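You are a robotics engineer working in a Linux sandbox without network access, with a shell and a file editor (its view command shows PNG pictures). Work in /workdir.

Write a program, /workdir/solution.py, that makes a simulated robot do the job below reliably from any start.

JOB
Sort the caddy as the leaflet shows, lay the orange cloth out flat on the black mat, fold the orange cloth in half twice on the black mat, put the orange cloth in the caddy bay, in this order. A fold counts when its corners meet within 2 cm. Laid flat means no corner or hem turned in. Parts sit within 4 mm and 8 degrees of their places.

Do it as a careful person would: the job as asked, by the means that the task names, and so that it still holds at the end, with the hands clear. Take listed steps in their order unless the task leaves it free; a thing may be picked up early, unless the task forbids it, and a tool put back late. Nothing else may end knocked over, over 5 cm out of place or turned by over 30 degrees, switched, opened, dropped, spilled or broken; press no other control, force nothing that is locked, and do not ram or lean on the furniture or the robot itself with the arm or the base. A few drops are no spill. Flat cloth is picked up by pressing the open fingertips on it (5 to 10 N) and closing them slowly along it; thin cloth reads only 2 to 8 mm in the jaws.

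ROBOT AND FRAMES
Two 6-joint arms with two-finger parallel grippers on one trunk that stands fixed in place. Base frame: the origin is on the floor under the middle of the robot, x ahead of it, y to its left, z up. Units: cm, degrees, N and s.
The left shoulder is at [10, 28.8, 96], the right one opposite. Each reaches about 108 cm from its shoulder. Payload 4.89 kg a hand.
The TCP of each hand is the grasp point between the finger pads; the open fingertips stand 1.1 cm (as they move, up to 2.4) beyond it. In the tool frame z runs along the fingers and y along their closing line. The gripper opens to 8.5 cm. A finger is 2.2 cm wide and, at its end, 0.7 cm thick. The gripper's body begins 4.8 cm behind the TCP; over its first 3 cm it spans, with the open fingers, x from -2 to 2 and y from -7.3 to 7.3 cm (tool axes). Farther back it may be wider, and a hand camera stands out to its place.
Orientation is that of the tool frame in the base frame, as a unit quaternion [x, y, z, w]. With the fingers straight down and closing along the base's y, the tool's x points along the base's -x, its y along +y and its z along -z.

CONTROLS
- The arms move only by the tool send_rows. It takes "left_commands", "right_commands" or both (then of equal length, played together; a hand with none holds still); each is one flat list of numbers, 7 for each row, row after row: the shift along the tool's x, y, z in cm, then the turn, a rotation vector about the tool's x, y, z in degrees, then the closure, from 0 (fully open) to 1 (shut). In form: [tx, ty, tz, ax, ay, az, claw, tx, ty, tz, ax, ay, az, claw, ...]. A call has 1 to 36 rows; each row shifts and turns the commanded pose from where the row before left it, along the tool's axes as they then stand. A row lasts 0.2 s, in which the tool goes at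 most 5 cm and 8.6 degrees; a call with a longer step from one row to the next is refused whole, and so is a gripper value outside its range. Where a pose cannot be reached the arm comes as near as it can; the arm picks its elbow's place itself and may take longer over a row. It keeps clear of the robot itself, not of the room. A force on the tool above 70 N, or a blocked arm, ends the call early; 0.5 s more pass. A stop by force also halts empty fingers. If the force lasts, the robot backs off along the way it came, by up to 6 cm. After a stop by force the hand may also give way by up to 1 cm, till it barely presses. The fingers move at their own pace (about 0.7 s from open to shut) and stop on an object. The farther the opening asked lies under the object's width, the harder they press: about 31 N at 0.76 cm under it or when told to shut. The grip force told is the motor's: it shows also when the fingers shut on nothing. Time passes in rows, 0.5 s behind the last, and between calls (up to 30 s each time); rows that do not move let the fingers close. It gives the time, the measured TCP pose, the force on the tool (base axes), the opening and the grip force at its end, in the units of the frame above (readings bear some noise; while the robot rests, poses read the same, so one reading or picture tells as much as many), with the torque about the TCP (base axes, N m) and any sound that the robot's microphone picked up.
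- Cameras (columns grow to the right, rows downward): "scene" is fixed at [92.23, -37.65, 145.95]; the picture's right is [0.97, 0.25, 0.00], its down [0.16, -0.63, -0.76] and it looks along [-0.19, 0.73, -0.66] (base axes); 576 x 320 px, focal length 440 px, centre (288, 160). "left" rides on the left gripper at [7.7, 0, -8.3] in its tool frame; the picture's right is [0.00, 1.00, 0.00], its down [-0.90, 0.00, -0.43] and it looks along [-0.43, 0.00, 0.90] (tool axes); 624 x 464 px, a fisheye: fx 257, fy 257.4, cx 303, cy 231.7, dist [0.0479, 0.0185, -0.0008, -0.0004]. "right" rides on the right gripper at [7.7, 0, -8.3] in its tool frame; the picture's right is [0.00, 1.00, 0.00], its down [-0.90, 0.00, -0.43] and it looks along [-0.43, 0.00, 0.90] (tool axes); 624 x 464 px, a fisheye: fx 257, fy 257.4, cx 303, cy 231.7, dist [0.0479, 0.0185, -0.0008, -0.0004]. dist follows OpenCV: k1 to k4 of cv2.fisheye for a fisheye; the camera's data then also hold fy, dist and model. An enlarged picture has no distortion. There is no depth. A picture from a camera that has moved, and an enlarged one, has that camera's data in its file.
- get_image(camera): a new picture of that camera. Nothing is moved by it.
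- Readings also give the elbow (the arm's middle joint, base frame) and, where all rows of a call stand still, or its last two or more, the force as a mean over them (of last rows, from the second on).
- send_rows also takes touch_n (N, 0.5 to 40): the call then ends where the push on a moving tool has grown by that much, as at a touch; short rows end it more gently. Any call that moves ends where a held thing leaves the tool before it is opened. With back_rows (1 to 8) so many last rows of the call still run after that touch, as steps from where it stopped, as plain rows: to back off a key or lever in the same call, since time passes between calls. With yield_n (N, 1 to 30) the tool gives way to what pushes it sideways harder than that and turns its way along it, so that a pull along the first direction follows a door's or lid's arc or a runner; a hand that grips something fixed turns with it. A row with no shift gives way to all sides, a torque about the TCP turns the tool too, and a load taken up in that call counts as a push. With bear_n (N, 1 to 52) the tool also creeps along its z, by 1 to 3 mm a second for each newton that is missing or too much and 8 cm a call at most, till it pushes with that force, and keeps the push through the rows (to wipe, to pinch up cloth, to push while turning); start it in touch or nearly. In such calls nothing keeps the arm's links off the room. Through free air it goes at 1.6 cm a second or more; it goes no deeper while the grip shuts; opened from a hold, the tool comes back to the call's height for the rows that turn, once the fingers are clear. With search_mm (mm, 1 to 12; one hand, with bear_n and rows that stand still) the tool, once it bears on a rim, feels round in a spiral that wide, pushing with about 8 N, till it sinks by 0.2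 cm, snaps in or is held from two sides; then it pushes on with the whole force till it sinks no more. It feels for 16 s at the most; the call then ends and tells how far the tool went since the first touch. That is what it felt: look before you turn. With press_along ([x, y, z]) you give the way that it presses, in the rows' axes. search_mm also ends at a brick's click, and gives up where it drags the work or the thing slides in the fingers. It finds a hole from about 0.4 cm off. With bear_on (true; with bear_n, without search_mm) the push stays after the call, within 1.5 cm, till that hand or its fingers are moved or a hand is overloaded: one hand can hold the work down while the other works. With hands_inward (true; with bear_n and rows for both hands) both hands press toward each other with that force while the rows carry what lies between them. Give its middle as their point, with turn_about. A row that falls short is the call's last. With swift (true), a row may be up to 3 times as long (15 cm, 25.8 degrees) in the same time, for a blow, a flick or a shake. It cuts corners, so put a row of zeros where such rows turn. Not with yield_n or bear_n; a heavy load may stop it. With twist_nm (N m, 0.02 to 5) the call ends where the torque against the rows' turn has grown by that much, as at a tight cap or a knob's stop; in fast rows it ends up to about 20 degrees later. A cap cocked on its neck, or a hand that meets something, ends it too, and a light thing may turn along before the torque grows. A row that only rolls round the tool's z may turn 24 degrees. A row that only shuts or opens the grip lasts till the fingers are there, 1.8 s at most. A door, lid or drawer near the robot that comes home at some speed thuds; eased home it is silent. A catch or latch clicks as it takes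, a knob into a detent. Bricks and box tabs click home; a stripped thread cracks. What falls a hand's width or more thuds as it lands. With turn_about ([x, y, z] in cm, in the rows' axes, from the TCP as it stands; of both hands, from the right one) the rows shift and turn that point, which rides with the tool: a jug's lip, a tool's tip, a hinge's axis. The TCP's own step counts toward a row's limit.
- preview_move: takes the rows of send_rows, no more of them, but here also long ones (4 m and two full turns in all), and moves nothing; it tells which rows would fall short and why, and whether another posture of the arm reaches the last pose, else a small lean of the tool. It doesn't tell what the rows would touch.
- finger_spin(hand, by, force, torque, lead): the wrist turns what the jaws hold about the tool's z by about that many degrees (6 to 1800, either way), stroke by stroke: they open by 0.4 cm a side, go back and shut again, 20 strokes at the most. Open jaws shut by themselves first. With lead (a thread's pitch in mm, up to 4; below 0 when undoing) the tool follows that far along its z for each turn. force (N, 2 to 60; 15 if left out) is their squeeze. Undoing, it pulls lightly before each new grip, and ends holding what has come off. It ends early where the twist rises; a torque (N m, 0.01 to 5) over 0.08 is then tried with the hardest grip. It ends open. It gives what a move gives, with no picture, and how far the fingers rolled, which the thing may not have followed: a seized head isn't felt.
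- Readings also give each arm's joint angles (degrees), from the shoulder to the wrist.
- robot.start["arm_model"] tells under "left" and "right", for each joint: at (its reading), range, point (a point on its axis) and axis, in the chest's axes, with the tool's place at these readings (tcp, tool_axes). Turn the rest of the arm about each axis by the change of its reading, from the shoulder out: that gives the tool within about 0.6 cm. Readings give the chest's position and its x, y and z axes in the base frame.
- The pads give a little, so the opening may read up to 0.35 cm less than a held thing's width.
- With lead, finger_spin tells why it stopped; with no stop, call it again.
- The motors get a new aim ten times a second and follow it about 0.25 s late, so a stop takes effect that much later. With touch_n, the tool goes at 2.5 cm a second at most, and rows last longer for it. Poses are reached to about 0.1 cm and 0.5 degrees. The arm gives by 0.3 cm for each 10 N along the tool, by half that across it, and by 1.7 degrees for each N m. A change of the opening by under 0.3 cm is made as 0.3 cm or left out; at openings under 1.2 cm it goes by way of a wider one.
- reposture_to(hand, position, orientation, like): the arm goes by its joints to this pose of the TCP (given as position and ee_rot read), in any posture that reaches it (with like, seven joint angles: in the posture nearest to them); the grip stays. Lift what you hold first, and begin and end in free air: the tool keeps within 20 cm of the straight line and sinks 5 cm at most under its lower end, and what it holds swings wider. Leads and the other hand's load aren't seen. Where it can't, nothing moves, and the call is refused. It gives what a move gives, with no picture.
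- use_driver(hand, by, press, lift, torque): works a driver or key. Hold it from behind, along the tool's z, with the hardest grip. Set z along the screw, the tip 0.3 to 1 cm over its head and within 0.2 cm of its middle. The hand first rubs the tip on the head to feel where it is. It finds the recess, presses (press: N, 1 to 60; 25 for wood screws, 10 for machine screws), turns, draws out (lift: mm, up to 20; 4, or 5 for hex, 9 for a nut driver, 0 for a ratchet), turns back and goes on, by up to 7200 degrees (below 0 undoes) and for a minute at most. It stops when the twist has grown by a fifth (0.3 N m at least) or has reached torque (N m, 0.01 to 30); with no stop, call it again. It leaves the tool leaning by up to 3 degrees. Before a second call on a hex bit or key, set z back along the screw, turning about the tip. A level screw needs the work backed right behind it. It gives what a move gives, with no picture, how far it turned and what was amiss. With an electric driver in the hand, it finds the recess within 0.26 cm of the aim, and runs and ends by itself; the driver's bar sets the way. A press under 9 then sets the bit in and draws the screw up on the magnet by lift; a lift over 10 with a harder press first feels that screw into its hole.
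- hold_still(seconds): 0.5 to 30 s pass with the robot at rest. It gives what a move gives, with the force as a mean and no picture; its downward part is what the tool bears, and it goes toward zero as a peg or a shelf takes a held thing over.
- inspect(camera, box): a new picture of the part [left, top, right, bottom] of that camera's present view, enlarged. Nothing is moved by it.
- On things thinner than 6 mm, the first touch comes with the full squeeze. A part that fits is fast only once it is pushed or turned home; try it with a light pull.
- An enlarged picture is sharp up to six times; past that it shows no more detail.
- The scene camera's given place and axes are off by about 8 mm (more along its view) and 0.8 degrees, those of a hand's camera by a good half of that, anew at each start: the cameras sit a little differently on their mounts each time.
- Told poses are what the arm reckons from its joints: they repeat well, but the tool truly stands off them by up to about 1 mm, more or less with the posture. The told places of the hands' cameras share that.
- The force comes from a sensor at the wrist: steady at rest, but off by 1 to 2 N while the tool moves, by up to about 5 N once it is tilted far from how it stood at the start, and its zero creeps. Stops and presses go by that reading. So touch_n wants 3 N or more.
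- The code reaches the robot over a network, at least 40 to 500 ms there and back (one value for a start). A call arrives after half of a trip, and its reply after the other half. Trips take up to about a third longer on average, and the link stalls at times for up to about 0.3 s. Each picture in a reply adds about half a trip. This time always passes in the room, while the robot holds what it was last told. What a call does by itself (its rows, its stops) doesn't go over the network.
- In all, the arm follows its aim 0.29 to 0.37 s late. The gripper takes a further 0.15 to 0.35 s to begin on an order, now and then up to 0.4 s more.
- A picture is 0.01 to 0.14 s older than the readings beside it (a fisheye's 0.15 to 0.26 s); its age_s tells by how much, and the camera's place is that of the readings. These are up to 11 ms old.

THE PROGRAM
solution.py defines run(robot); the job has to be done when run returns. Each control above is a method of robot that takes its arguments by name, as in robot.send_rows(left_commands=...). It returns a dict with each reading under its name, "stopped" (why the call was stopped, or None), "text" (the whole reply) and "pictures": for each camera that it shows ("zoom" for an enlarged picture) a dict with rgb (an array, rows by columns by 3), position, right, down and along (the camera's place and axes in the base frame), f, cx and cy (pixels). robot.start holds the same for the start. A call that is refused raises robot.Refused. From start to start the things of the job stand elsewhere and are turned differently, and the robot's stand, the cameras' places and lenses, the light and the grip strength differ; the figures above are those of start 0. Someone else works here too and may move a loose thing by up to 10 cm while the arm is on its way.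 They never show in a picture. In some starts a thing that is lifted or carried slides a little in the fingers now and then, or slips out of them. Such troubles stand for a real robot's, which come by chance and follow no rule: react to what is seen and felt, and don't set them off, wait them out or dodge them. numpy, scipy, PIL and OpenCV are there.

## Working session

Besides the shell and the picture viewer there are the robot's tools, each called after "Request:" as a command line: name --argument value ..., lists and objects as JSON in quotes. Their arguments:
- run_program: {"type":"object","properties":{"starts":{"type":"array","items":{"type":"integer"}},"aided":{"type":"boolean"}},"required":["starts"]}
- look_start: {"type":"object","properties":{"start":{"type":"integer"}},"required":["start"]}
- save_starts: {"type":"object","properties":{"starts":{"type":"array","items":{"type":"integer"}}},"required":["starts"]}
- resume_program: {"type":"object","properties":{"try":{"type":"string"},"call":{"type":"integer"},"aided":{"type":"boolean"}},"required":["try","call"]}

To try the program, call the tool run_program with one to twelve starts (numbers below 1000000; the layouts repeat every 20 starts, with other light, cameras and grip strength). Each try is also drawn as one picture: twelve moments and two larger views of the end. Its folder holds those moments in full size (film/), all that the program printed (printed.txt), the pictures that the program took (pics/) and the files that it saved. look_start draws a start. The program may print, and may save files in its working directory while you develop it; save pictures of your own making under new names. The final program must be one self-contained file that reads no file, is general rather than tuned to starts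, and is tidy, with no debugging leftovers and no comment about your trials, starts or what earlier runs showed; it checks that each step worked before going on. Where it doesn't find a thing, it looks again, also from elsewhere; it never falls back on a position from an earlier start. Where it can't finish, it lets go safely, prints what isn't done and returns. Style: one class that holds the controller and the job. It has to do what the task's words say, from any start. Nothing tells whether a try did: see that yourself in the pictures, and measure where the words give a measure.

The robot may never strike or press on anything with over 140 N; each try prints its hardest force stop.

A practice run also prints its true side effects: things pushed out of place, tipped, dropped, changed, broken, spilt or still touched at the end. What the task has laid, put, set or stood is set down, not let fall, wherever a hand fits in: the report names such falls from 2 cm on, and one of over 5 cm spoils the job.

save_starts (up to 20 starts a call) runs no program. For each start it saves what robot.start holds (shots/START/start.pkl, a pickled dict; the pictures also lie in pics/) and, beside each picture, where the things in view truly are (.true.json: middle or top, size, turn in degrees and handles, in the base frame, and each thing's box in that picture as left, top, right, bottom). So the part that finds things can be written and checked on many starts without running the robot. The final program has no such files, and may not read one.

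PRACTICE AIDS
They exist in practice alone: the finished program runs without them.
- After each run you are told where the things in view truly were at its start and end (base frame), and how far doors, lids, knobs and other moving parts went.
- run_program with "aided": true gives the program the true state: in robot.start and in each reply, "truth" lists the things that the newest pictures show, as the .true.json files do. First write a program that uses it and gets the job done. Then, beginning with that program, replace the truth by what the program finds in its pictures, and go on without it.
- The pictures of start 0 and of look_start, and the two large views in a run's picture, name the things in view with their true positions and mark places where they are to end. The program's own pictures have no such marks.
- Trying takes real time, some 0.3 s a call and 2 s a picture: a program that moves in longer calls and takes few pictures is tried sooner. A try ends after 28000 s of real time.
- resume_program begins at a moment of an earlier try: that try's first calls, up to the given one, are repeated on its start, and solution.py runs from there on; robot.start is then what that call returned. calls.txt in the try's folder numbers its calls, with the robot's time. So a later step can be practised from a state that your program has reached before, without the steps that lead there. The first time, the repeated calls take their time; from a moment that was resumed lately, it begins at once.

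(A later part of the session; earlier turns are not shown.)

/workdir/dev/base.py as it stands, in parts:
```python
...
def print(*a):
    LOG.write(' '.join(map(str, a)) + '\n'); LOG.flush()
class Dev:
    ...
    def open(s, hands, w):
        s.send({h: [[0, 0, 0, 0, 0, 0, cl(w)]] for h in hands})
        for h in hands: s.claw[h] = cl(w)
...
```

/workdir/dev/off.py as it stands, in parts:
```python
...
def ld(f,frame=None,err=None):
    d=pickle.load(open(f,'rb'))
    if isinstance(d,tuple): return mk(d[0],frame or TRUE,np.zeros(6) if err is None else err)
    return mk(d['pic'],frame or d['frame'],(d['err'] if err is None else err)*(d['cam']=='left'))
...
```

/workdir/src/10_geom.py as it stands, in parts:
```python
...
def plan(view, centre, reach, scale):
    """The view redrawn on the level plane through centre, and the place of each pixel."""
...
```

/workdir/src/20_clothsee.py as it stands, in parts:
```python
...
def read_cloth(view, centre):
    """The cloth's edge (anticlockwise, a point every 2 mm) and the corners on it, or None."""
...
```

View /workdir/v/m.png

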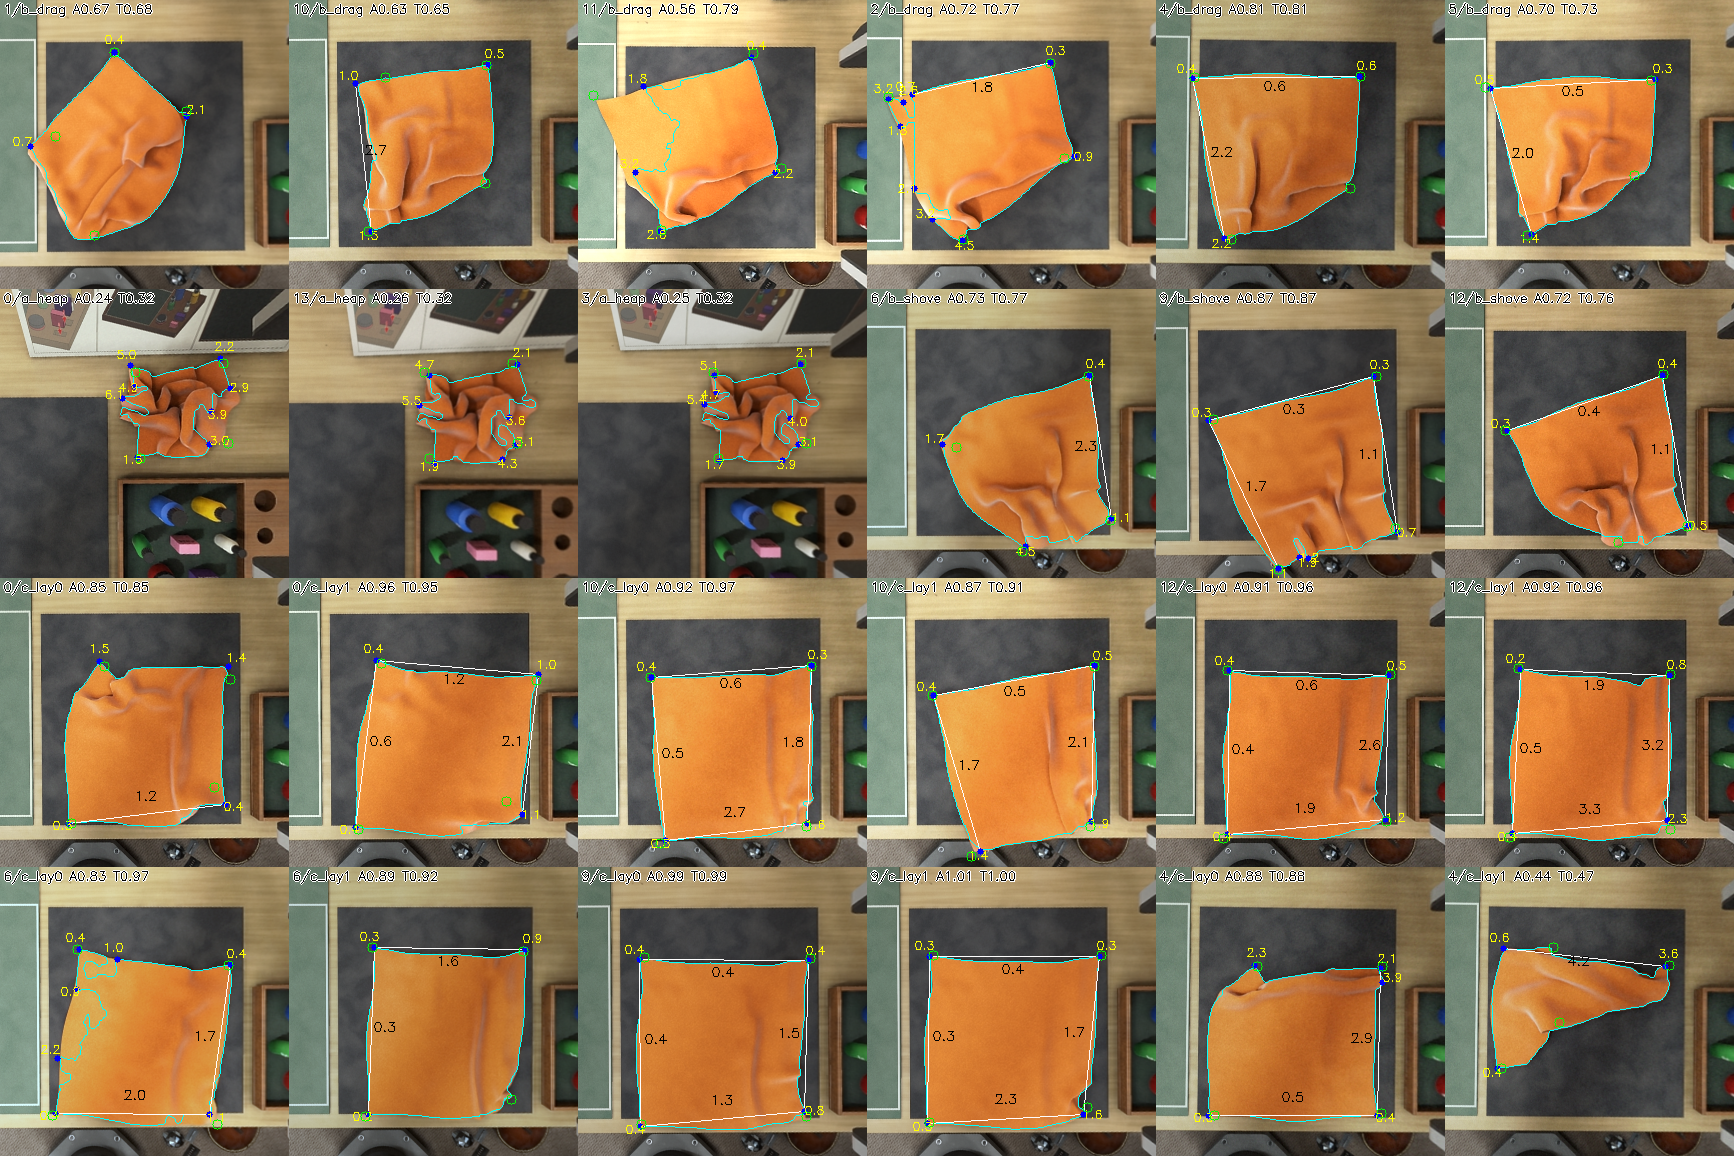

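```bash
cd /workdir && cat > /tmp/t8.py <<'EOF'
exec(open('/workdir/dev/off.py').read())
for d in sorted(glob.glob('runs/020_start*')):
    h=ld(d+'/a_heap.pkl'); tint=plan(h,np.array([8,0,0.]),6,2)[0].mean((0,1)); g=tint.mean()/tint
    def S(v,c,r):
        a=cv2.blur(np.clip(plan(v,np.array(c,float),r,8)[0]*g,0,255),(3,3)).reshape(-1,3)+4; a=a[a[:,0]>60]
        return ' '.join(str(np.percentile(x,[2,50,98]).round(2)) for x in (a[:,0]/a[:,2],a[:,1]/a[:,2])) if len(a) else ''
    v=ld(d+'/c_lay0.pkl'); c=read_cloth(v,.15*Z)
    print(d[-7:],'heap',S(h,(28,16,3),4),'| table',S(h,(42,9,0),3),S(v,(0,21,0),2.5),'| block',S(h,(40,-2,2.4),1),'| flat',S(v,c.middle,5) if c else '')
EOF
python3 /tmp/t8.py
```

```text
_start0 heap [2.12 3.29 5.75] [1.33 1.79 2.54] | table [1.63 1.68 1.76] [1.4  1.43 1.49] [1.56 3.08 4.48] [1.36 1.94 2.38] | block [1.84 2.03 2.09] [1.38 1.45 1.49] | flat [1.92 3.42 4.07] [1.36 2.11 2.34]
_start1 heap [2.16 3.6  5.93] [1.37 1.9  2.6 ] | table [1.65 1.69 1.75] [1.4  1.43 1.48] [1.5  1.54 1.6 ] [1.35 1.37 1.4 ] | block [1.89 2.01 2.52] [1.38 1.43 1.67] | flat [2.36 4.28 4.59] [1.53 2.4  2.45]
start10 heap [2.1  3.51 6.01] [1.35 1.9  2.65] | table [1.61 1.67 1.75] [1.39 1.43 1.49] [1.46 1.51 1.57] [1.34 1.37 1.4 ] | block [1.83 2.   2.09] [1.37 1.44 1.49] | flat [2.89 4.29 5.08] [1.61 2.4  2.55]
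start11 heap [1.98 3.57 5.56] [1.35 1.89 2.47] | table [1.63 1.67 1.75] [1.39 1.42 1.48] [1.43 1.5  1.57] [1.33 1.37 1.41] | block [1.88 1.97 2.45] [1.38 1.43 1.59] | flat [1.73 3.99 4.52] [1.29 2.33 2.43]
_start2 heap [2.17 3.55 6.38] [1.37 1.9  2.68] | table [1.66 1.7  1.77] [1.41 1.44 1.48] [1.48 1.53 1.59] [1.35 1.38 1.4 ] | block [1.89 1.99 2.29] [1.38 1.42 1.54] | flat [1.69 3.76 4.64] [1.27 2.09 2.46]
_start3 heap [2.2  3.65 6.08] [1.38 1.93 2.67] | table [1.64 1.69 1.76] [1.41 1.44 1.48] [1.5  1.64 3.85] [1.35 1.4  2.33] | block [1.93 2.04 2.43] [1.4  1.45 1.61] | flat [2.54 3.69 4.02] [1.63 2.25 2.37]
_start4 heap [2.18 3.57 6.05] [1.38 1.9  2.63] | table [1.63 1.69 1.76] [1.4  1.44 1.5 ] [1.45 1.51 1.58] [1.35 1.38 1.42] | block [1.94 2.05 2.5 ] [1.41 1.47 1.66] | flat [2.62 4.58 6.31] [1.5  2.43 2.72]
_start5 heap [2.06 3.54 6.04] [1.33 1.9  2.64] | table [1.62 1.68 1.75] [1.39 1.43 1.49] [1.46 1.52 1.59] [1.34 1.37 1.41] | block [1.85 1.98 2.08] [1.36 1.43 1.47] | flat [3.26 4.09 4.49] [1.86 2.38 2.49]
_start6 heap [2.09 3.61 7.15] [1.36 1.95 3.08] | table [1.6  1.66 1.74] [1.4  1.44 1.49] [1.45 2.2  3.68] [1.34 1.58 2.32] | block [1.89 2.   2.11] [1.4  1.46 1.51] | flat [1.69 3.09 3.71] [1.31 2.1  2.35]
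_start7 heap [2.13 3.66 6.26] [1.35 1.93 2.75] | table [1.62 1.68 1.76] [1.41 1.44 1.48] [1.5  1.56 1.62] [1.35 1.38 1.41] | block [1.81 1.93 2.03] [1.35 1.4  1.44] | flat [3.23 4.38 4.85] [1.86 2.4  2.49]
_start8 heap [2.14 3.51 5.96] [1.37 1.88 2.61] | table [1.65 1.7  1.75] [1.41 1.44 1.48] [1.47 1.53 1.58] [1.35 1.38 1.4 ] | block [1.91 2.01 2.33] [1.39 1.44 1.56] | flat [2.3  4.15 4.55] [1.42 2.32 2.5 ]
_start9 heap [2.19 3.57 6.31] [1.37 1.9  2.73] | table [1.67 1.73 1.79] [1.42 1.45 1.49] [1.53 1.59 1.65] [1.36 1.38 1.42] | block [1.87 1.98 2.4 ] [1.37 1.42 1.6 ] | flat [2.73 4.2  4.87] [1.62 2.34 2.48]
```

```bash
cd /workdir && ls . src dev runs | head -100 && cat mk.sh && wc -l src/* && cat src/00_head.py src/10_geom.py
```

```text
.:
__pycache__
dev
mk.sh
pics
runs
shots
solution.py
src
start0
v

dev:
base.py
geo.py
last.sh
mont.py
off.py
ov.py
p1.py
p1lib.py
pm.py

runs:
002_start1
003_start0
004_start0
005_start0
006_start0
006_start1
006_start2
006_start3
007_start0
007_start1
007_start2
007_start3
008_start1
009_start1
010_start1
011_start1
012_start1
013_start1
014_start1
015_start1
016_start1
017_start1
018_start1
019_start1
020_start0
020_start1
020_start10
020_start11
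020_start2
020_start3
020_start4
020_start5
020_start6
020_start7
020_start8
020_start9
021_start7
022_start0
022_start10
022_start12
022_start13
022_start3
022_start4
022_start6
022_start9
023_start0
023_start1
023_start2
023_start3
023_start4
023_start5
023_start6
023_start7
024_start0
024_start1
024_start2
024_start3
024_start4
024_start5
024_start6
024_start7
024_start8
024_start9

src:
00_head.py
10_geom.py
20_clothsee.py
30_ctrl.py
40_survey.py
50_sort.py
dbg.py
cat /workdir/src/[0-9]*.py /workdir/src/dbg.py $1 > /workdir/solution.py; python3 -m py_compile /workdir/solution.py; date
   43 src/00_head.py
  229 src/10_geom.py
   67 src/20_clothsee.py
  178 src/30_ctrl.py
   51 src/40_survey.py
  174 src/50_sort.py
   35 src/dbg.py
  777 total
"""Sorts the care-kit caddy, then lays out, folds and stows the orange cloth.

Once the black mat is found, all places are in the mat's frame: the origin in the middle
of its top, x to the right along the table's edge, y away from the robot, z up. Lengths
are in cm and angles in degrees.
"""
import itertools
from collections import namedtuple

import cv2
import numpy as np
from scipy import ndimage, optimize
from scipy.spatial.transform import Rotation

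X, Y, Z = np.eye(3)
HANDS = ('left', 'right')
FULL_OPENING = 8.53

MAT_SIZE = (33.0, 35.0)
BAY_SIZE = (18.8, 18.8)
BAY_FLOOR = 0.5
CADDY_TOP = 2.4
BLOCK_LENGTH = 12.0
HOLE_DEPTH = 2.0
HOLE_PLAY = 0.2
CLOTH_SIDE = 27.5

View = namedtuple('View', 'rgb origin axes focal centre dist')
Cloth = namedtuple('Cloth', 'edge middle area corners')
Corner = namedtuple('Corner', 'place inward angle flaw index')
# size: (diameter,) or (length, width); rim: the height at which that outline shows from above.
Part = namedtuple('Part', 'name size height rim hue saturation brightness')

# In the leaflet's order. The leaflet gives each part the hole of its own shape.
PARTS = (
    Part('yellow bottle', (2.7,), 7.8, 5.5, (36, 62), (0.68, 1.0), 70),
    Part('blue bottle', (3.2,), 8.8, 6.3, (205, 240), (0.42, 1.0), 50),
    Part('white bottle', (1.9,), 5.8, 3.8, (0, 360), (0.0, 0.24), 125),
    Part('green bottle', (2.3,), 6.8, 4.5, (95, 150), (0.42, 1.0), 45),
    Part('red pot', (3.8,), 3.6, 3.5, (345, 372), (0.55, 1.0), 35),
    Part('pink eraser', (3.0, 1.5), 4.0, 3.8, (320, 358), (0.2, 0.55), 110),
    Part('purple eraser', (3.6, 1.8), 4.0, 3.8, (255, 300), (0.35, 1.0), 55),
)


# ---------------------------------------------------------------- geometry

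def unit(vector):
    return vector / np.linalg.norm(vector, axis=-1, keepdims=True)


def level(vector):
    """The vector without its upward part."""
    return np.asarray(vector, float) * [1, 1, 0]


def span(vector):
    """Length of the vector as seen from above."""
    return np.linalg.norm(np.asarray(vector)[..., :2], axis=-1)


def heading(vector):
    return np.degrees(np.arctan2(vector[1], vector[0]))


def wrap(angle, period=360):
    return (angle + period / 2) % period - period / 2


def spin(angle):
    """Turn about the upright."""
    return Rotation.from_euler('z', angle, degrees=True).as_matrix()


def attitude(yaw, pitch=0.0, roll=0.0):
    """Tool axes: fingers down and closing across yaw, swung along it by pitch, across by roll."""
    swing = Rotation.from_euler('ZYX', [yaw, -pitch, roll], degrees=True).as_matrix()
    return swing @ np.diag([-1.0, 1.0, -1.0])


def finger_length(opening):
    """How far the fingertips stand beyond the TCP."""
    return np.sqrt(5.75 ** 2 - (3.7 - (FULL_OPENING - opening) / 2) ** 2) - 3.3


def tcp_over(tip, axes, opening=0.0):
    """The TCP that puts the fingertips' middle over tip and their lowest edge at its height."""
    rise = 1.1 * abs(axes[2, 0]) + (opening / 2 + 0.7) * abs(axes[2, 1])
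    return tip - axes[:, 2] * finger_length(opening) + rise * Z


def outside(points, middle, yaw, size):
    """How far points lie outside a circle or rectangle, as seen from above."""
    offset = (points - middle) @ spin(yaw)
    if len(size) == 1:
        return span(offset) - size[0] / 2
    return (np.abs(offset[..., :2]) - np.array(size) / 2).max(-1)


def hand_shape(opening):
    """Points on the fingers, the gripper's body and the camera, in the tool's frame."""
    fingers = [(x, side * (opening / 2 + share * (0.8 + 0.46 * back)), finger_length(opening) - back)
               for back in np.linspace(0, 5.1, 9) for x in (-1.2, 0, 1.2)
               for share in (0, 0.5, 1) for side in (-1, 1)]
    body = itertools.product((-2, 0, 2), np.linspace(-1, 1, 11) * (4.5 + opening / 3), (-4.8, -7.8))
    camera = itertools.product((4, 7, 10), (-2.5, 0, 2.5), (-6, -10))
    return np.array([*fingers, *body, *camera])


def outline(size, count=96):
    """Points and normals round a circle (diameter,) or a rectangle (length, width)."""
    if len(size) == 1:
        angles = np.linspace(0, 2 * np.pi, count, endpoint=False)
        normals = np.c_[np.cos(angles), np.sin(angles), 0 * angles]
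        return normals * size[0] / 2, normals
    half = np.r_[size, 0] / 2
    normals = np.repeat([X, Y, -X, -Y], count // 4, axis=0)
    along = np.tile(np.linspace(-0.92, 0.92, count // 4), 4)[:, None]
    return (normals + np.cross(Z, normals) * along) * half, normals


# ---------------------------------------------------------------- pictures

def bend(view, angle):
    """Distance from the picture's centre, in focal lengths, of a ray this far off the axis."""
    if view.dist is None:
        return np.tan(np.minimum(angle, 1.5))
    return angle * np.polyval([*view.dist[::-1], 1], angle ** 2)


def project(view, points):
    local = (points - view.origin) @ view.axes
    radius = span(local) + 1e-9
    scale = bend(view, np.arctan2(radius, local[..., 2])) / radius
    return local[..., :2] * scale[..., None] * view.focal + view.centre


def rays(view, pixels):
    offset = (np.asarray(pixels, float) - view.centre) / view.focal
    radius = span(offset) + 1e-9
    table = np.linspace(0, 1.45, 2000)
    angle = np.interp(radius, bend(view, table), table)
    across = offset * (np.sin(angle) / radius)[..., None]
    return np.concatenate([across, np.cos(angle)[..., None]], -1) @ view.axes.T


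def on_plane(view, pixels, height):
    """Where the pixels' rays meet a level plane."""
    way = rays(view, pixels)
    return view.origin + way * ((height - view.origin[2]) / way[..., 2])[..., None]


def plan(view, centre, reach, scale):
    """The view redrawn on the level plane through centre, and the place of each pixel."""
    steps = np.arange(-round(reach * scale), round(reach * scale) + 1) / scale
    xs, ys = np.meshgrid(steps, steps)
    places = centre + np.dstack([xs, ys, 0 * xs])
    pixels = project(view, places).astype(np.float32)
    shrink = view.focal[0] / np.linalg.norm(centre - view.origin) / scale
    rgb = cv2.GaussianBlur(view.rgb, (0, 0), shrink / 2) if shrink > 1.3 else view.rgb
    return cv2.remap(rgb, pixels[..., 0], pixels[..., 1], cv2.INTER_LINEAR), places


def edge_field(rgb, floor):
    """Edges as complex numbers: twice the normal's angle, and a strength that saturates."""
    logs = cv2.GaussianBlur(np.log(rgb + np.float32(15)), (0, 0), 1.0)
    slope = cv2.Sobel(logs, -1, 1, 0) / 8 + 1j * cv2.Sobel(logs, -1, 0, 1) / 8
    field = (slope ** 2).mean(2)
    strength = np.sqrt(np.abs(field)) + 1e-9
    return field / strength / (strength + floor) * ndimage.minimum_filter(rgb.any(2), 7)


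def match_outline(view, centre, size, reach, scale, yaws=(0.0,), allowed=None, floor=0.02):
    """Best fit of a level outline within reach of centre: its middle, yaw and score (0 to 1).

    allowed(rgb, places) may tell where the middle can lie.
    """
    rim = np.linalg.norm(size) / 2 + 4 / scale
    rgb, places = plan(view, centre, reach + rim, scale)
    field = edge_field(rgb, floor)
    free = span(places - centre) <= reach
    if allowed is not None:
        free &= allowed(rgb, places)
    points, normals = outline(size)
    mid = int(rim * scale)

    def turned(yaw):
        turn = spin(yaw).T
        return (points @ turn)[:, 1::-1] * scale, (normals @ turn @ [1, -1j, 0]) ** 2 / len(points)

    best = (-np.inf, 0, 0, 0)
    for yaw in yaws:
        cells, weights = turned(yaw)
        kernel = np.zeros((2 * mid + 1,) * 2, complex)
        np.add.at(kernel, tuple(np.round(cells + mid).astype(int).T), weights)
        score = cv2.filter2D(field.real, -1, kernel.real) - cv2.filter2D(field.imag, -1, kernel.imag)
        score = np.where(free, score, -1)
        best = max(best, (score.max(), *np.unravel_index(score.argmax(), score.shape), yaw))
    if best[0] <= 0:
        return centre, 0.0, 0.0

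    def misfit(guess):
        cells, weights = turned(guess[2])
        return -(ndimage.map_coordinates(field, (cells + guess[:2]).T, order=1) @ weights).real

    start = np.array(best[1:], float)
    fit = optimize.minimize(misfit, start, method='Nelder-Mead', options={
        'initial_simplex': np.vstack([start, start + np.eye(3)]), 'xatol': 0.03, 'fatol': 1e-3})
    row, column, yaw = fit.x
    return places[0, 0] + np.array([column, row, 0]) / scale, yaw * (len(size) > 1), -fit.fun


def remount(view, error):
    """The view with its camera shifted by error[:3] and turned by error[3:], in its own axes."""
    turn = Rotation.from_rotvec(error[3:], degrees=True).as_matrix()
    return view._replace(origin=view.origin + view.axes @ error[:3], axes=view.axes @ turn)


def has_colour(rgb, part):
    hue, saturation, brightness = cv2.split(cv2.cvtColor(cv2.blur(rgb, (3, 3)).astype(np.float32), cv2.COLOR_RGB2HSV))
    return (((hue - part.hue[0]) % 360 <= part.hue[1] - part.hue[0]) & (brightness >= part.brightness)
            & (saturation >= part.saturation[0]) & (saturation <= part.saturation[1]))


def largest_patch(mask):
    labels, count = ndimage.label(mask)
    return labels == 1 + np.bincount(labels.ravel(), minlength=2)[1:].argmax()


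def is_black(rgb, places):
    """Where a plan at one pixel a cm is black far and wide."""
    dark = (rgb.max(2) < 110) & (np.ptp(rgb, axis=2) < 25) & rgb.any(2)
    return ndimage.uniform_filter(dark.astype(float), 20) > 0.85


def trace_edge(view, points, normals, reach):
    """The sharpest step from dark to light along each normal: its place, and whether it is clear."""
    offsets = np.arange(-reach, reach, 0.03)
    pixels = project(view, points[:, None] + normals[:, None] * offsets[:, None]).astype(np.float32)
    red = cv2.remap(view.rgb[..., 0].astype(np.float32), pixels[..., 0], pixels[..., 1], cv2.INTER_LINEAR)
    rise = ndimage.gaussian_filter1d(red, 3, axis=1, order=1)
    peak = (rise / ndimage.uniform_filter1d(red + 10, 15, axis=1)).argmax(1)
    near = np.abs(np.arange(len(offsets)) - peak[:, None]) < 8
    rise *= near
    weights = np.maximum(rise - 0.5 * rise.max(1, keepdims=True), 0) + 1e-9
    found = points + normals * (weights @ offsets / weights.sum(1))[:, None]
    return found, (rise.max(1) > 3) & ((red + ~near).min(1) > 0)


def fit_mat(views):
    """Fits the mat's edges in all views: the camera's error on its mount, the mat's middle and yaw."""
    normals = outline(MAT_SIZE)[1]
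    guess = np.r_[np.zeros(10), MAT_SIZE]

    def misfit(guess, traces):
        gaps = []
        for view, (pixels, clear) in zip(views, traces):
            points = (on_plane(remount(view, guess[:6]), pixels, guess[8]) - guess[6:9]) @ spin(guess[9])
            gaps.append(((points - outline(guess[10:])[0]) * normals).sum(1)[clear])
        return np.concatenate([*gaps, 0.02 * guess[:6]])

    for reach, tolerance in ((1.7, 0.4), (1.0, 0.1), (0.6, 0.03)):
        traces = []
        for view in views:
            moved, turn = remount(view, guess[:6]), spin(guess[9]).T
            found, clear = trace_edge(moved, outline(guess[10:])[0] @ turn + guess[6:9], normals @ turn, reach)
            traces.append((project(moved, found), clear))
        fit = optimize.least_squares(misfit, guess, loss='cauchy', f_scale=tolerance, args=(traces,))
        guess = fit.x
    if len(fit.fun) < 150 or np.median(np.abs(fit.fun)) > 0.08:
        raise RuntimeError('the edges of the black mat were not seen clearly')
    return guess[:6], guess[6:9], guess[9]
```

```bash
cd /workdir && cat src/20_clothsee.py src/30_ctrl.py
```

```text
# ---------------------------------------------------------------- reading the cloth

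def cloth_mask(rgb, places):
    """The orange patch. Its pale sheen counts too, but only over the mat, where no wood is."""
    red, green, blue = cv2.split(cv2.blur(rgb, (3, 3)) + np.float32(4))
    vivid = (red > 2.55 * blue) & (red > 1.42 * green) & (green > 1.3 * blue) & (red > 90)
    pale = (red > 1.6 * blue) & (red > 1.3 * green) & (red > 110) & (outside(places, 0, 0, MAT_SIZE) < -0.3)
    core = largest_patch(ndimage.binary_opening(vivid, iterations=3))
    mask = ndimage.binary_propagation(core, mask=ndimage.binary_opening(vivid | pale))
    closed = cv2.morphologyEx(mask.astype(np.uint8), cv2.MORPH_CLOSE, np.ones((5, 5), np.uint8))
    return ndimage.binary_fill_holes(closed)


def fit_line(points):
    """A point on the line through the points, its direction from first to last, and their scatter."""
    middle = points.mean(0)
    _, spread, ways = np.linalg.svd(points - middle, full_matrices=False)
    return middle, ways[0] * np.sign(ways[0] @ (points[-1] - points[0])), spread[1] / np.sqrt(len(points))


def read_cloth(view, centre):
    """The cloth's edge (anticlockwise, a point every 2 mm) and the corners on it, or None."""
    scale = 8
    rgb, places = plan(view, centre, 32, scale)
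    mask = cloth_mask(rgb, places)
    if mask.sum() < 60 * scale ** 2:
        return None
    cells = max(cv2.findContours(mask.astype(np.uint8), cv2.RETR_EXTERNAL, cv2.CHAIN_APPROX_NONE)[0], key=len)
    cells = cells[::int(np.sign(cv2.contourArea(cells, oriented=True))), 0]
    ring = ndimage.gaussian_filter1d(places[cells[:, 1], cells[:, 0]], 1.2, axis=0, mode='wrap')
    walked = np.cumsum(span(ring - np.roll(ring, 1, 0)))
    edge = np.column_stack([np.interp(np.arange(0, walked[-1], 0.2), walked, line, period=walked[-1])
                            for line in ring.T])

    shade = np.log(rgb[..., 1:].sum(2) + 10.0)
    creases = np.abs(ndimage.gaussian_laplace(shade, 0.22 * scale)) * scale ** 2
    inner = ndimage.binary_erosion(mask, iterations=round(0.7 * scale))
    ahead, behind = np.roll(edge, -8, 0) - edge, edge - np.roll(edge, 8, 0)
    turning = wrap(heading(ahead.T) - heading(behind.T))
    corners = []
    for index in np.flatnonzero((turning > 42) & (turning == ndimage.maximum_filter1d(turning, 15, mode='wrap'))):
        (a, into, first), (b, out, second) = (fit_line(edge.take(index + steps, 0, mode='wrap'))
                                              for steps in (np.arange(-17, -2), np.arange(3, 18)))
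        angle = 180 - wrap(heading(out) - heading(into))
        if not 35 < angle < 140:
            continue
        place, inward = a + into * np.cross(b - a, out)[2] / np.cross(into, out)[2], unit(out - into)
        zone = inner & (span(places - place - 3.2 * inward) < 3.2)
        rough = np.sqrt(np.mean(creases[zone] ** 2)) if zone.any() else 2.0
        blunt = span(place - edge[index])
        flaw = rough + 4 * (first + second) + max(0, abs(angle - 88) - 12) / 30 + max(0, blunt - 0.35)
        corners.append(Corner(place if blunt < 0.7 else edge[index], inward, angle, flaw, index))
    return Cloth(edge, places[mask].mean(0), mask.sum() / scale ** 2, corners)


def find_hems(cloth):
    """Pairs of corners, anticlockwise, that a whole hem joins, each after its flaw; the best first."""
    hems = []
    for a, b in itertools.permutations(cloth.corners, 2):
        between = np.roll(cloth.edge, -a.index, 0)[:(b.index - a.index) % len(cloth.edge)]
        along, length = unit(b.place - a.place), span(b.place - a.place)
        bow = np.abs(np.cross(between - a.place, along)[:, 2]).max()
        if CLOTH_SIDE - 4 < length < CLOTH_SIDE + 1.8 and bow < 2.5:
            hems.append((max(a.flaw, b.flaw) + max(0, CLOTH_SIDE - 0.7 - length) / 3 + max(0, bow - 1) / 2, a, b))
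    return sorted(hems, key=lambda hem: hem[0])


class Job:
    """The robot's controller and the job that it does."""

    def __init__(self, robot):
        self.robot = robot
        self.state = robot.start
        self.arms = robot.start['arm_model']
        self.origin, self.axes = np.zeros(3), np.eye(3)
        self.asked = {hand: self.opening(hand) for hand in HANDS}
        self.mount_error = np.zeros(6)
        self.gains = np.ones(3)
        self.scene_picture = robot.start['pictures']['scene']
        position, axes = self.pose()
        eye = self.to_view(robot.start['pictures']['left'])
        self.eye = eye._replace(origin=(eye.origin - position) @ axes, axes=axes.T @ eye.axes)
        self.table_edge = None
        self.bay = None
        self.bay_yaw = None
        self.holes = {}
        self.places = {}

    # ------------------------------------------------------------ readings

    def local(self, point):
        return (np.asarray(point, float) - self.origin) @ self.axes

    def pose(self, hand='left'):
        axes = Rotation.from_quat(self.state[hand + '_ee_rot']).as_matrix()
        return self.local(self.state[hand + '_position']), self.axes.T @ axes

    def opening(self, hand='left'):
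        return self.state[hand + '_opening']

    def joints(self, hand, position, axes):
        """Joint angles that reach a pose with the elbow still bent, or None."""
        arm = self.arms[hand]
        used = np.linalg.norm(arm['axis'], axis=1) > 0.5
        rest, limits, points, pivots = (np.array(arm[key])[used] for key in ('at', 'range', 'point', 'axis'))
        chest = np.array(self.state['chest axes']) @ self.axes
        position, axes = chest @ (position - self.local(self.state['chest position'])), chest @ axes
        angles = rest.copy()
        for _ in range(40):
            turns = Rotation.from_rotvec(unit(pivots) * (angles - rest)[:, None], degrees=True).as_matrix()
            turn, shift, lines = np.eye(3), np.zeros(3), []
            for step, point, pivot in zip(turns, points, pivots):
                lines.append((turn @ point + shift, turn @ pivot))
                turn, shift = turn @ step, shift + turn @ (point - step @ point)
            tcp = turn @ arm['tcp'] + shift
            twist = Rotation.from_matrix(axes @ np.array(arm['tool_axes']) @ turn.T).as_rotvec()
            miss = np.r_[position - tcp, 20 * twist]
            if np.linalg.norm(miss) < 0.05:
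                angles[-1] = wrap(angles[-1])
                free = np.minimum(angles - limits[:, 0], limits[:, 1] - angles)
                return angles if free.min() > 5 and free[2] > 14 else None
            anchors, ways = np.moveaxis(lines, 1, 0)
            jacobian = np.vstack([np.cross(ways, tcp - anchors).T, 20 * ways.T])
            change = np.degrees(jacobian.T @ np.linalg.solve(jacobian @ jacobian.T + np.eye(6), miss))
            angles += change * min(1, 20 / np.abs(change).max())
        return None

    # ------------------------------------------------------------ motion

    def send(self, rows, **options):
        """Plays rows {hand: [(shift, turn, opening)]}; False if they were stopped."""
        for first in range(0, max(map(len, rows.values())), 36):
            commands = {
                hand + '_commands': [
                    float(number) for shift, turn, opening in listed[first:first + 36]
                    for number in (*shift, *turn, np.clip(1 - opening / FULL_OPENING, 0, 1))]
                for hand, listed in rows.items()}
            self.state = self.robot.send_rows(**commands, **options)
            if self.state['stopped']:
                return False
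        return True

    def move_hands(self, ways, step=4.0, turn=7.5, **options):
        """Takes hands together through ways {hand: [(position, axes[, opening])]} of one length."""
        poses = {hand: self.pose(hand) for hand in ways}
        rows = {hand: [] for hand in ways}
        for goals in zip(*ways.values()):
            legs = [(goal[0] - poses[hand][0],
                     Rotation.from_matrix(poses[hand][1].T @ goal[1]).as_rotvec(degrees=True))
                    for hand, goal in zip(ways, goals)]
            count = 1 + int(max(max(np.linalg.norm(shift) / step, np.linalg.norm(twist) / turn)
                                for shift, twist in legs))
            for hand, goal, (shift, twist) in zip(ways, goals, legs):
                if len(goal) > 2:
                    self.asked[hand] = goal[2]
                axes = poses[hand][1]
                for _ in range(count):
                    rows[hand].append((shift @ axes / count, twist / count, self.asked[hand]))
                    axes = axes @ Rotation.from_rotvec(twist / count, degrees=True).as_matrix()
                poses[hand] = goal[:2]
        return self.send(rows, **options)

    def move(self, *way, hand='left', **options):
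        return self.move_hands({hand: way}, **options)

    def shift(self, by, hands=('left',), **options):
        return self.move_hands({hand: [(self.pose(hand)[0] + by, self.pose(hand)[1])] for hand in hands},
                               **options)

    def grip(self, *openings, hands=('left',), **options):
        """Steps the fingers through the openings while the arms stand still."""
        self.asked.update(dict.fromkeys(hands, openings[-1]))
        return self.send({hand: [(0 * Z, 0 * Z, opening) for opening in openings] for hand in hands},
                         **options)

    def touch_down(self, depth, hand='left', force=3.0):
        """Lowers a hand by depth at most; True if it met something."""
        return not self.shift(-depth * Z, [hand], step=0.3, touch_n=force)

    def is_at(self, position, hand='left', within=0.8):
        return np.linalg.norm(self.pose(hand)[0] - position) < within

    def travel(self, position, axes, opening=None, hand='left', height=13.0):
        """Goes to a pose by way of a safe height, rolling the wrist the way round that is free."""
        here, held = self.pose(hand)
        angles = self.joints(hand, position, axes)
        if angles is None:
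            raise RuntimeError('a place is out of reach')
        start, end = (np.r_[point[:2], max(point[2], height)] for point in (here, position))
        opening = self.asked[hand] if opening is None else opening
        way = [(start, held)] if start[2] > here[2] + 0.5 else []
        roll = angles[-1] - self.state[hand + '_joint angles'][-1]
        if abs(roll) > 120:
            sense = np.dot(self.arms[hand]['axis'][-1], self.arms[hand]['tool_axes'][2])
            way.append(((start + end) / 2, held @ spin(sense * roll / 2), opening))
        self.move(*way, (end, axes, opening), (position, axes), hand=hand)
        if not self.is_at(position, hand):
            self.move((position, axes, opening), hand=hand, step=2)
        if not self.is_at(position, hand):
            raise RuntimeError('an arm did not reach its place')

    def park(self):
        """Takes the right hand back beside the trunk, clear of the left arm."""
        axes = self.axes.T @ attitude(20)
        self.travel(self.local([48, -22, 100]), axes, hand='right', height=self.local([0, 0, 90])[2])

    # ------------------------------------------------------------ cameras

    def to_view(self, picture, error=np.zeros(6)):
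        axes = Rotation.from_matrix(np.column_stack([picture[key] for key in ('right', 'down', 'along')]))
        view = View(picture['rgb'], self.local(picture['position']), self.axes.T @ axes.as_matrix(),
                    np.array([picture['f'], picture.get('fy', picture['f'])]),
                    np.array([picture['cx'], picture['cy']]),
                    picture['dist'] if picture.get('model') == 'fisheye' else None)
        return remount(view, error)

    def look(self, point, radius, camera='left'):
        """An enlarged view of the level square round point."""
        if camera == 'left':
            position, axes = self.pose()
            whole = self.eye._replace(origin=position + axes @ self.eye.origin, axes=axes @ self.eye.axes)
        else:
            whole = self.to_view(self.scene_picture)
        pixels = project(whole, point + outline((2 * radius, 2 * radius))[0])
        limit = np.array(whole.rgb.shape[1::-1])
        low = np.clip(pixels.min(0), 0, limit - 40)
        high = np.clip(pixels.max(0), low + 40, limit)
        picture = self.robot.inspect(camera=camera, box=[int(v) for v in (*low, *high)])['pictures']['zoom']
        if camera != 'left':
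            return self.to_view(picture)
        view = self.to_view(picture, self.mount_error)
        return view._replace(rgb=np.clip(view.rgb * self.gains, 0, 255).astype(np.uint8))

    def look_down(self, point, height, radius, yaw=180.0):
        """Puts the left camera at a height straight over point and looks at it."""
        for pitch, back in ((-26, 0), (-33, 0), (-33, 3), (-33, 6), (-33, 10)):
            axes = attitude(yaw, pitch)
            position = level(point) + height * Z - axes @ remount(self.eye, self.mount_error).origin - back * X
            if self.joints('left', position, axes) is not None:
                break
        self.travel(position, axes, FULL_OPENING)
        self.grip(FULL_OPENING)
        return self.look(point, radius)
```

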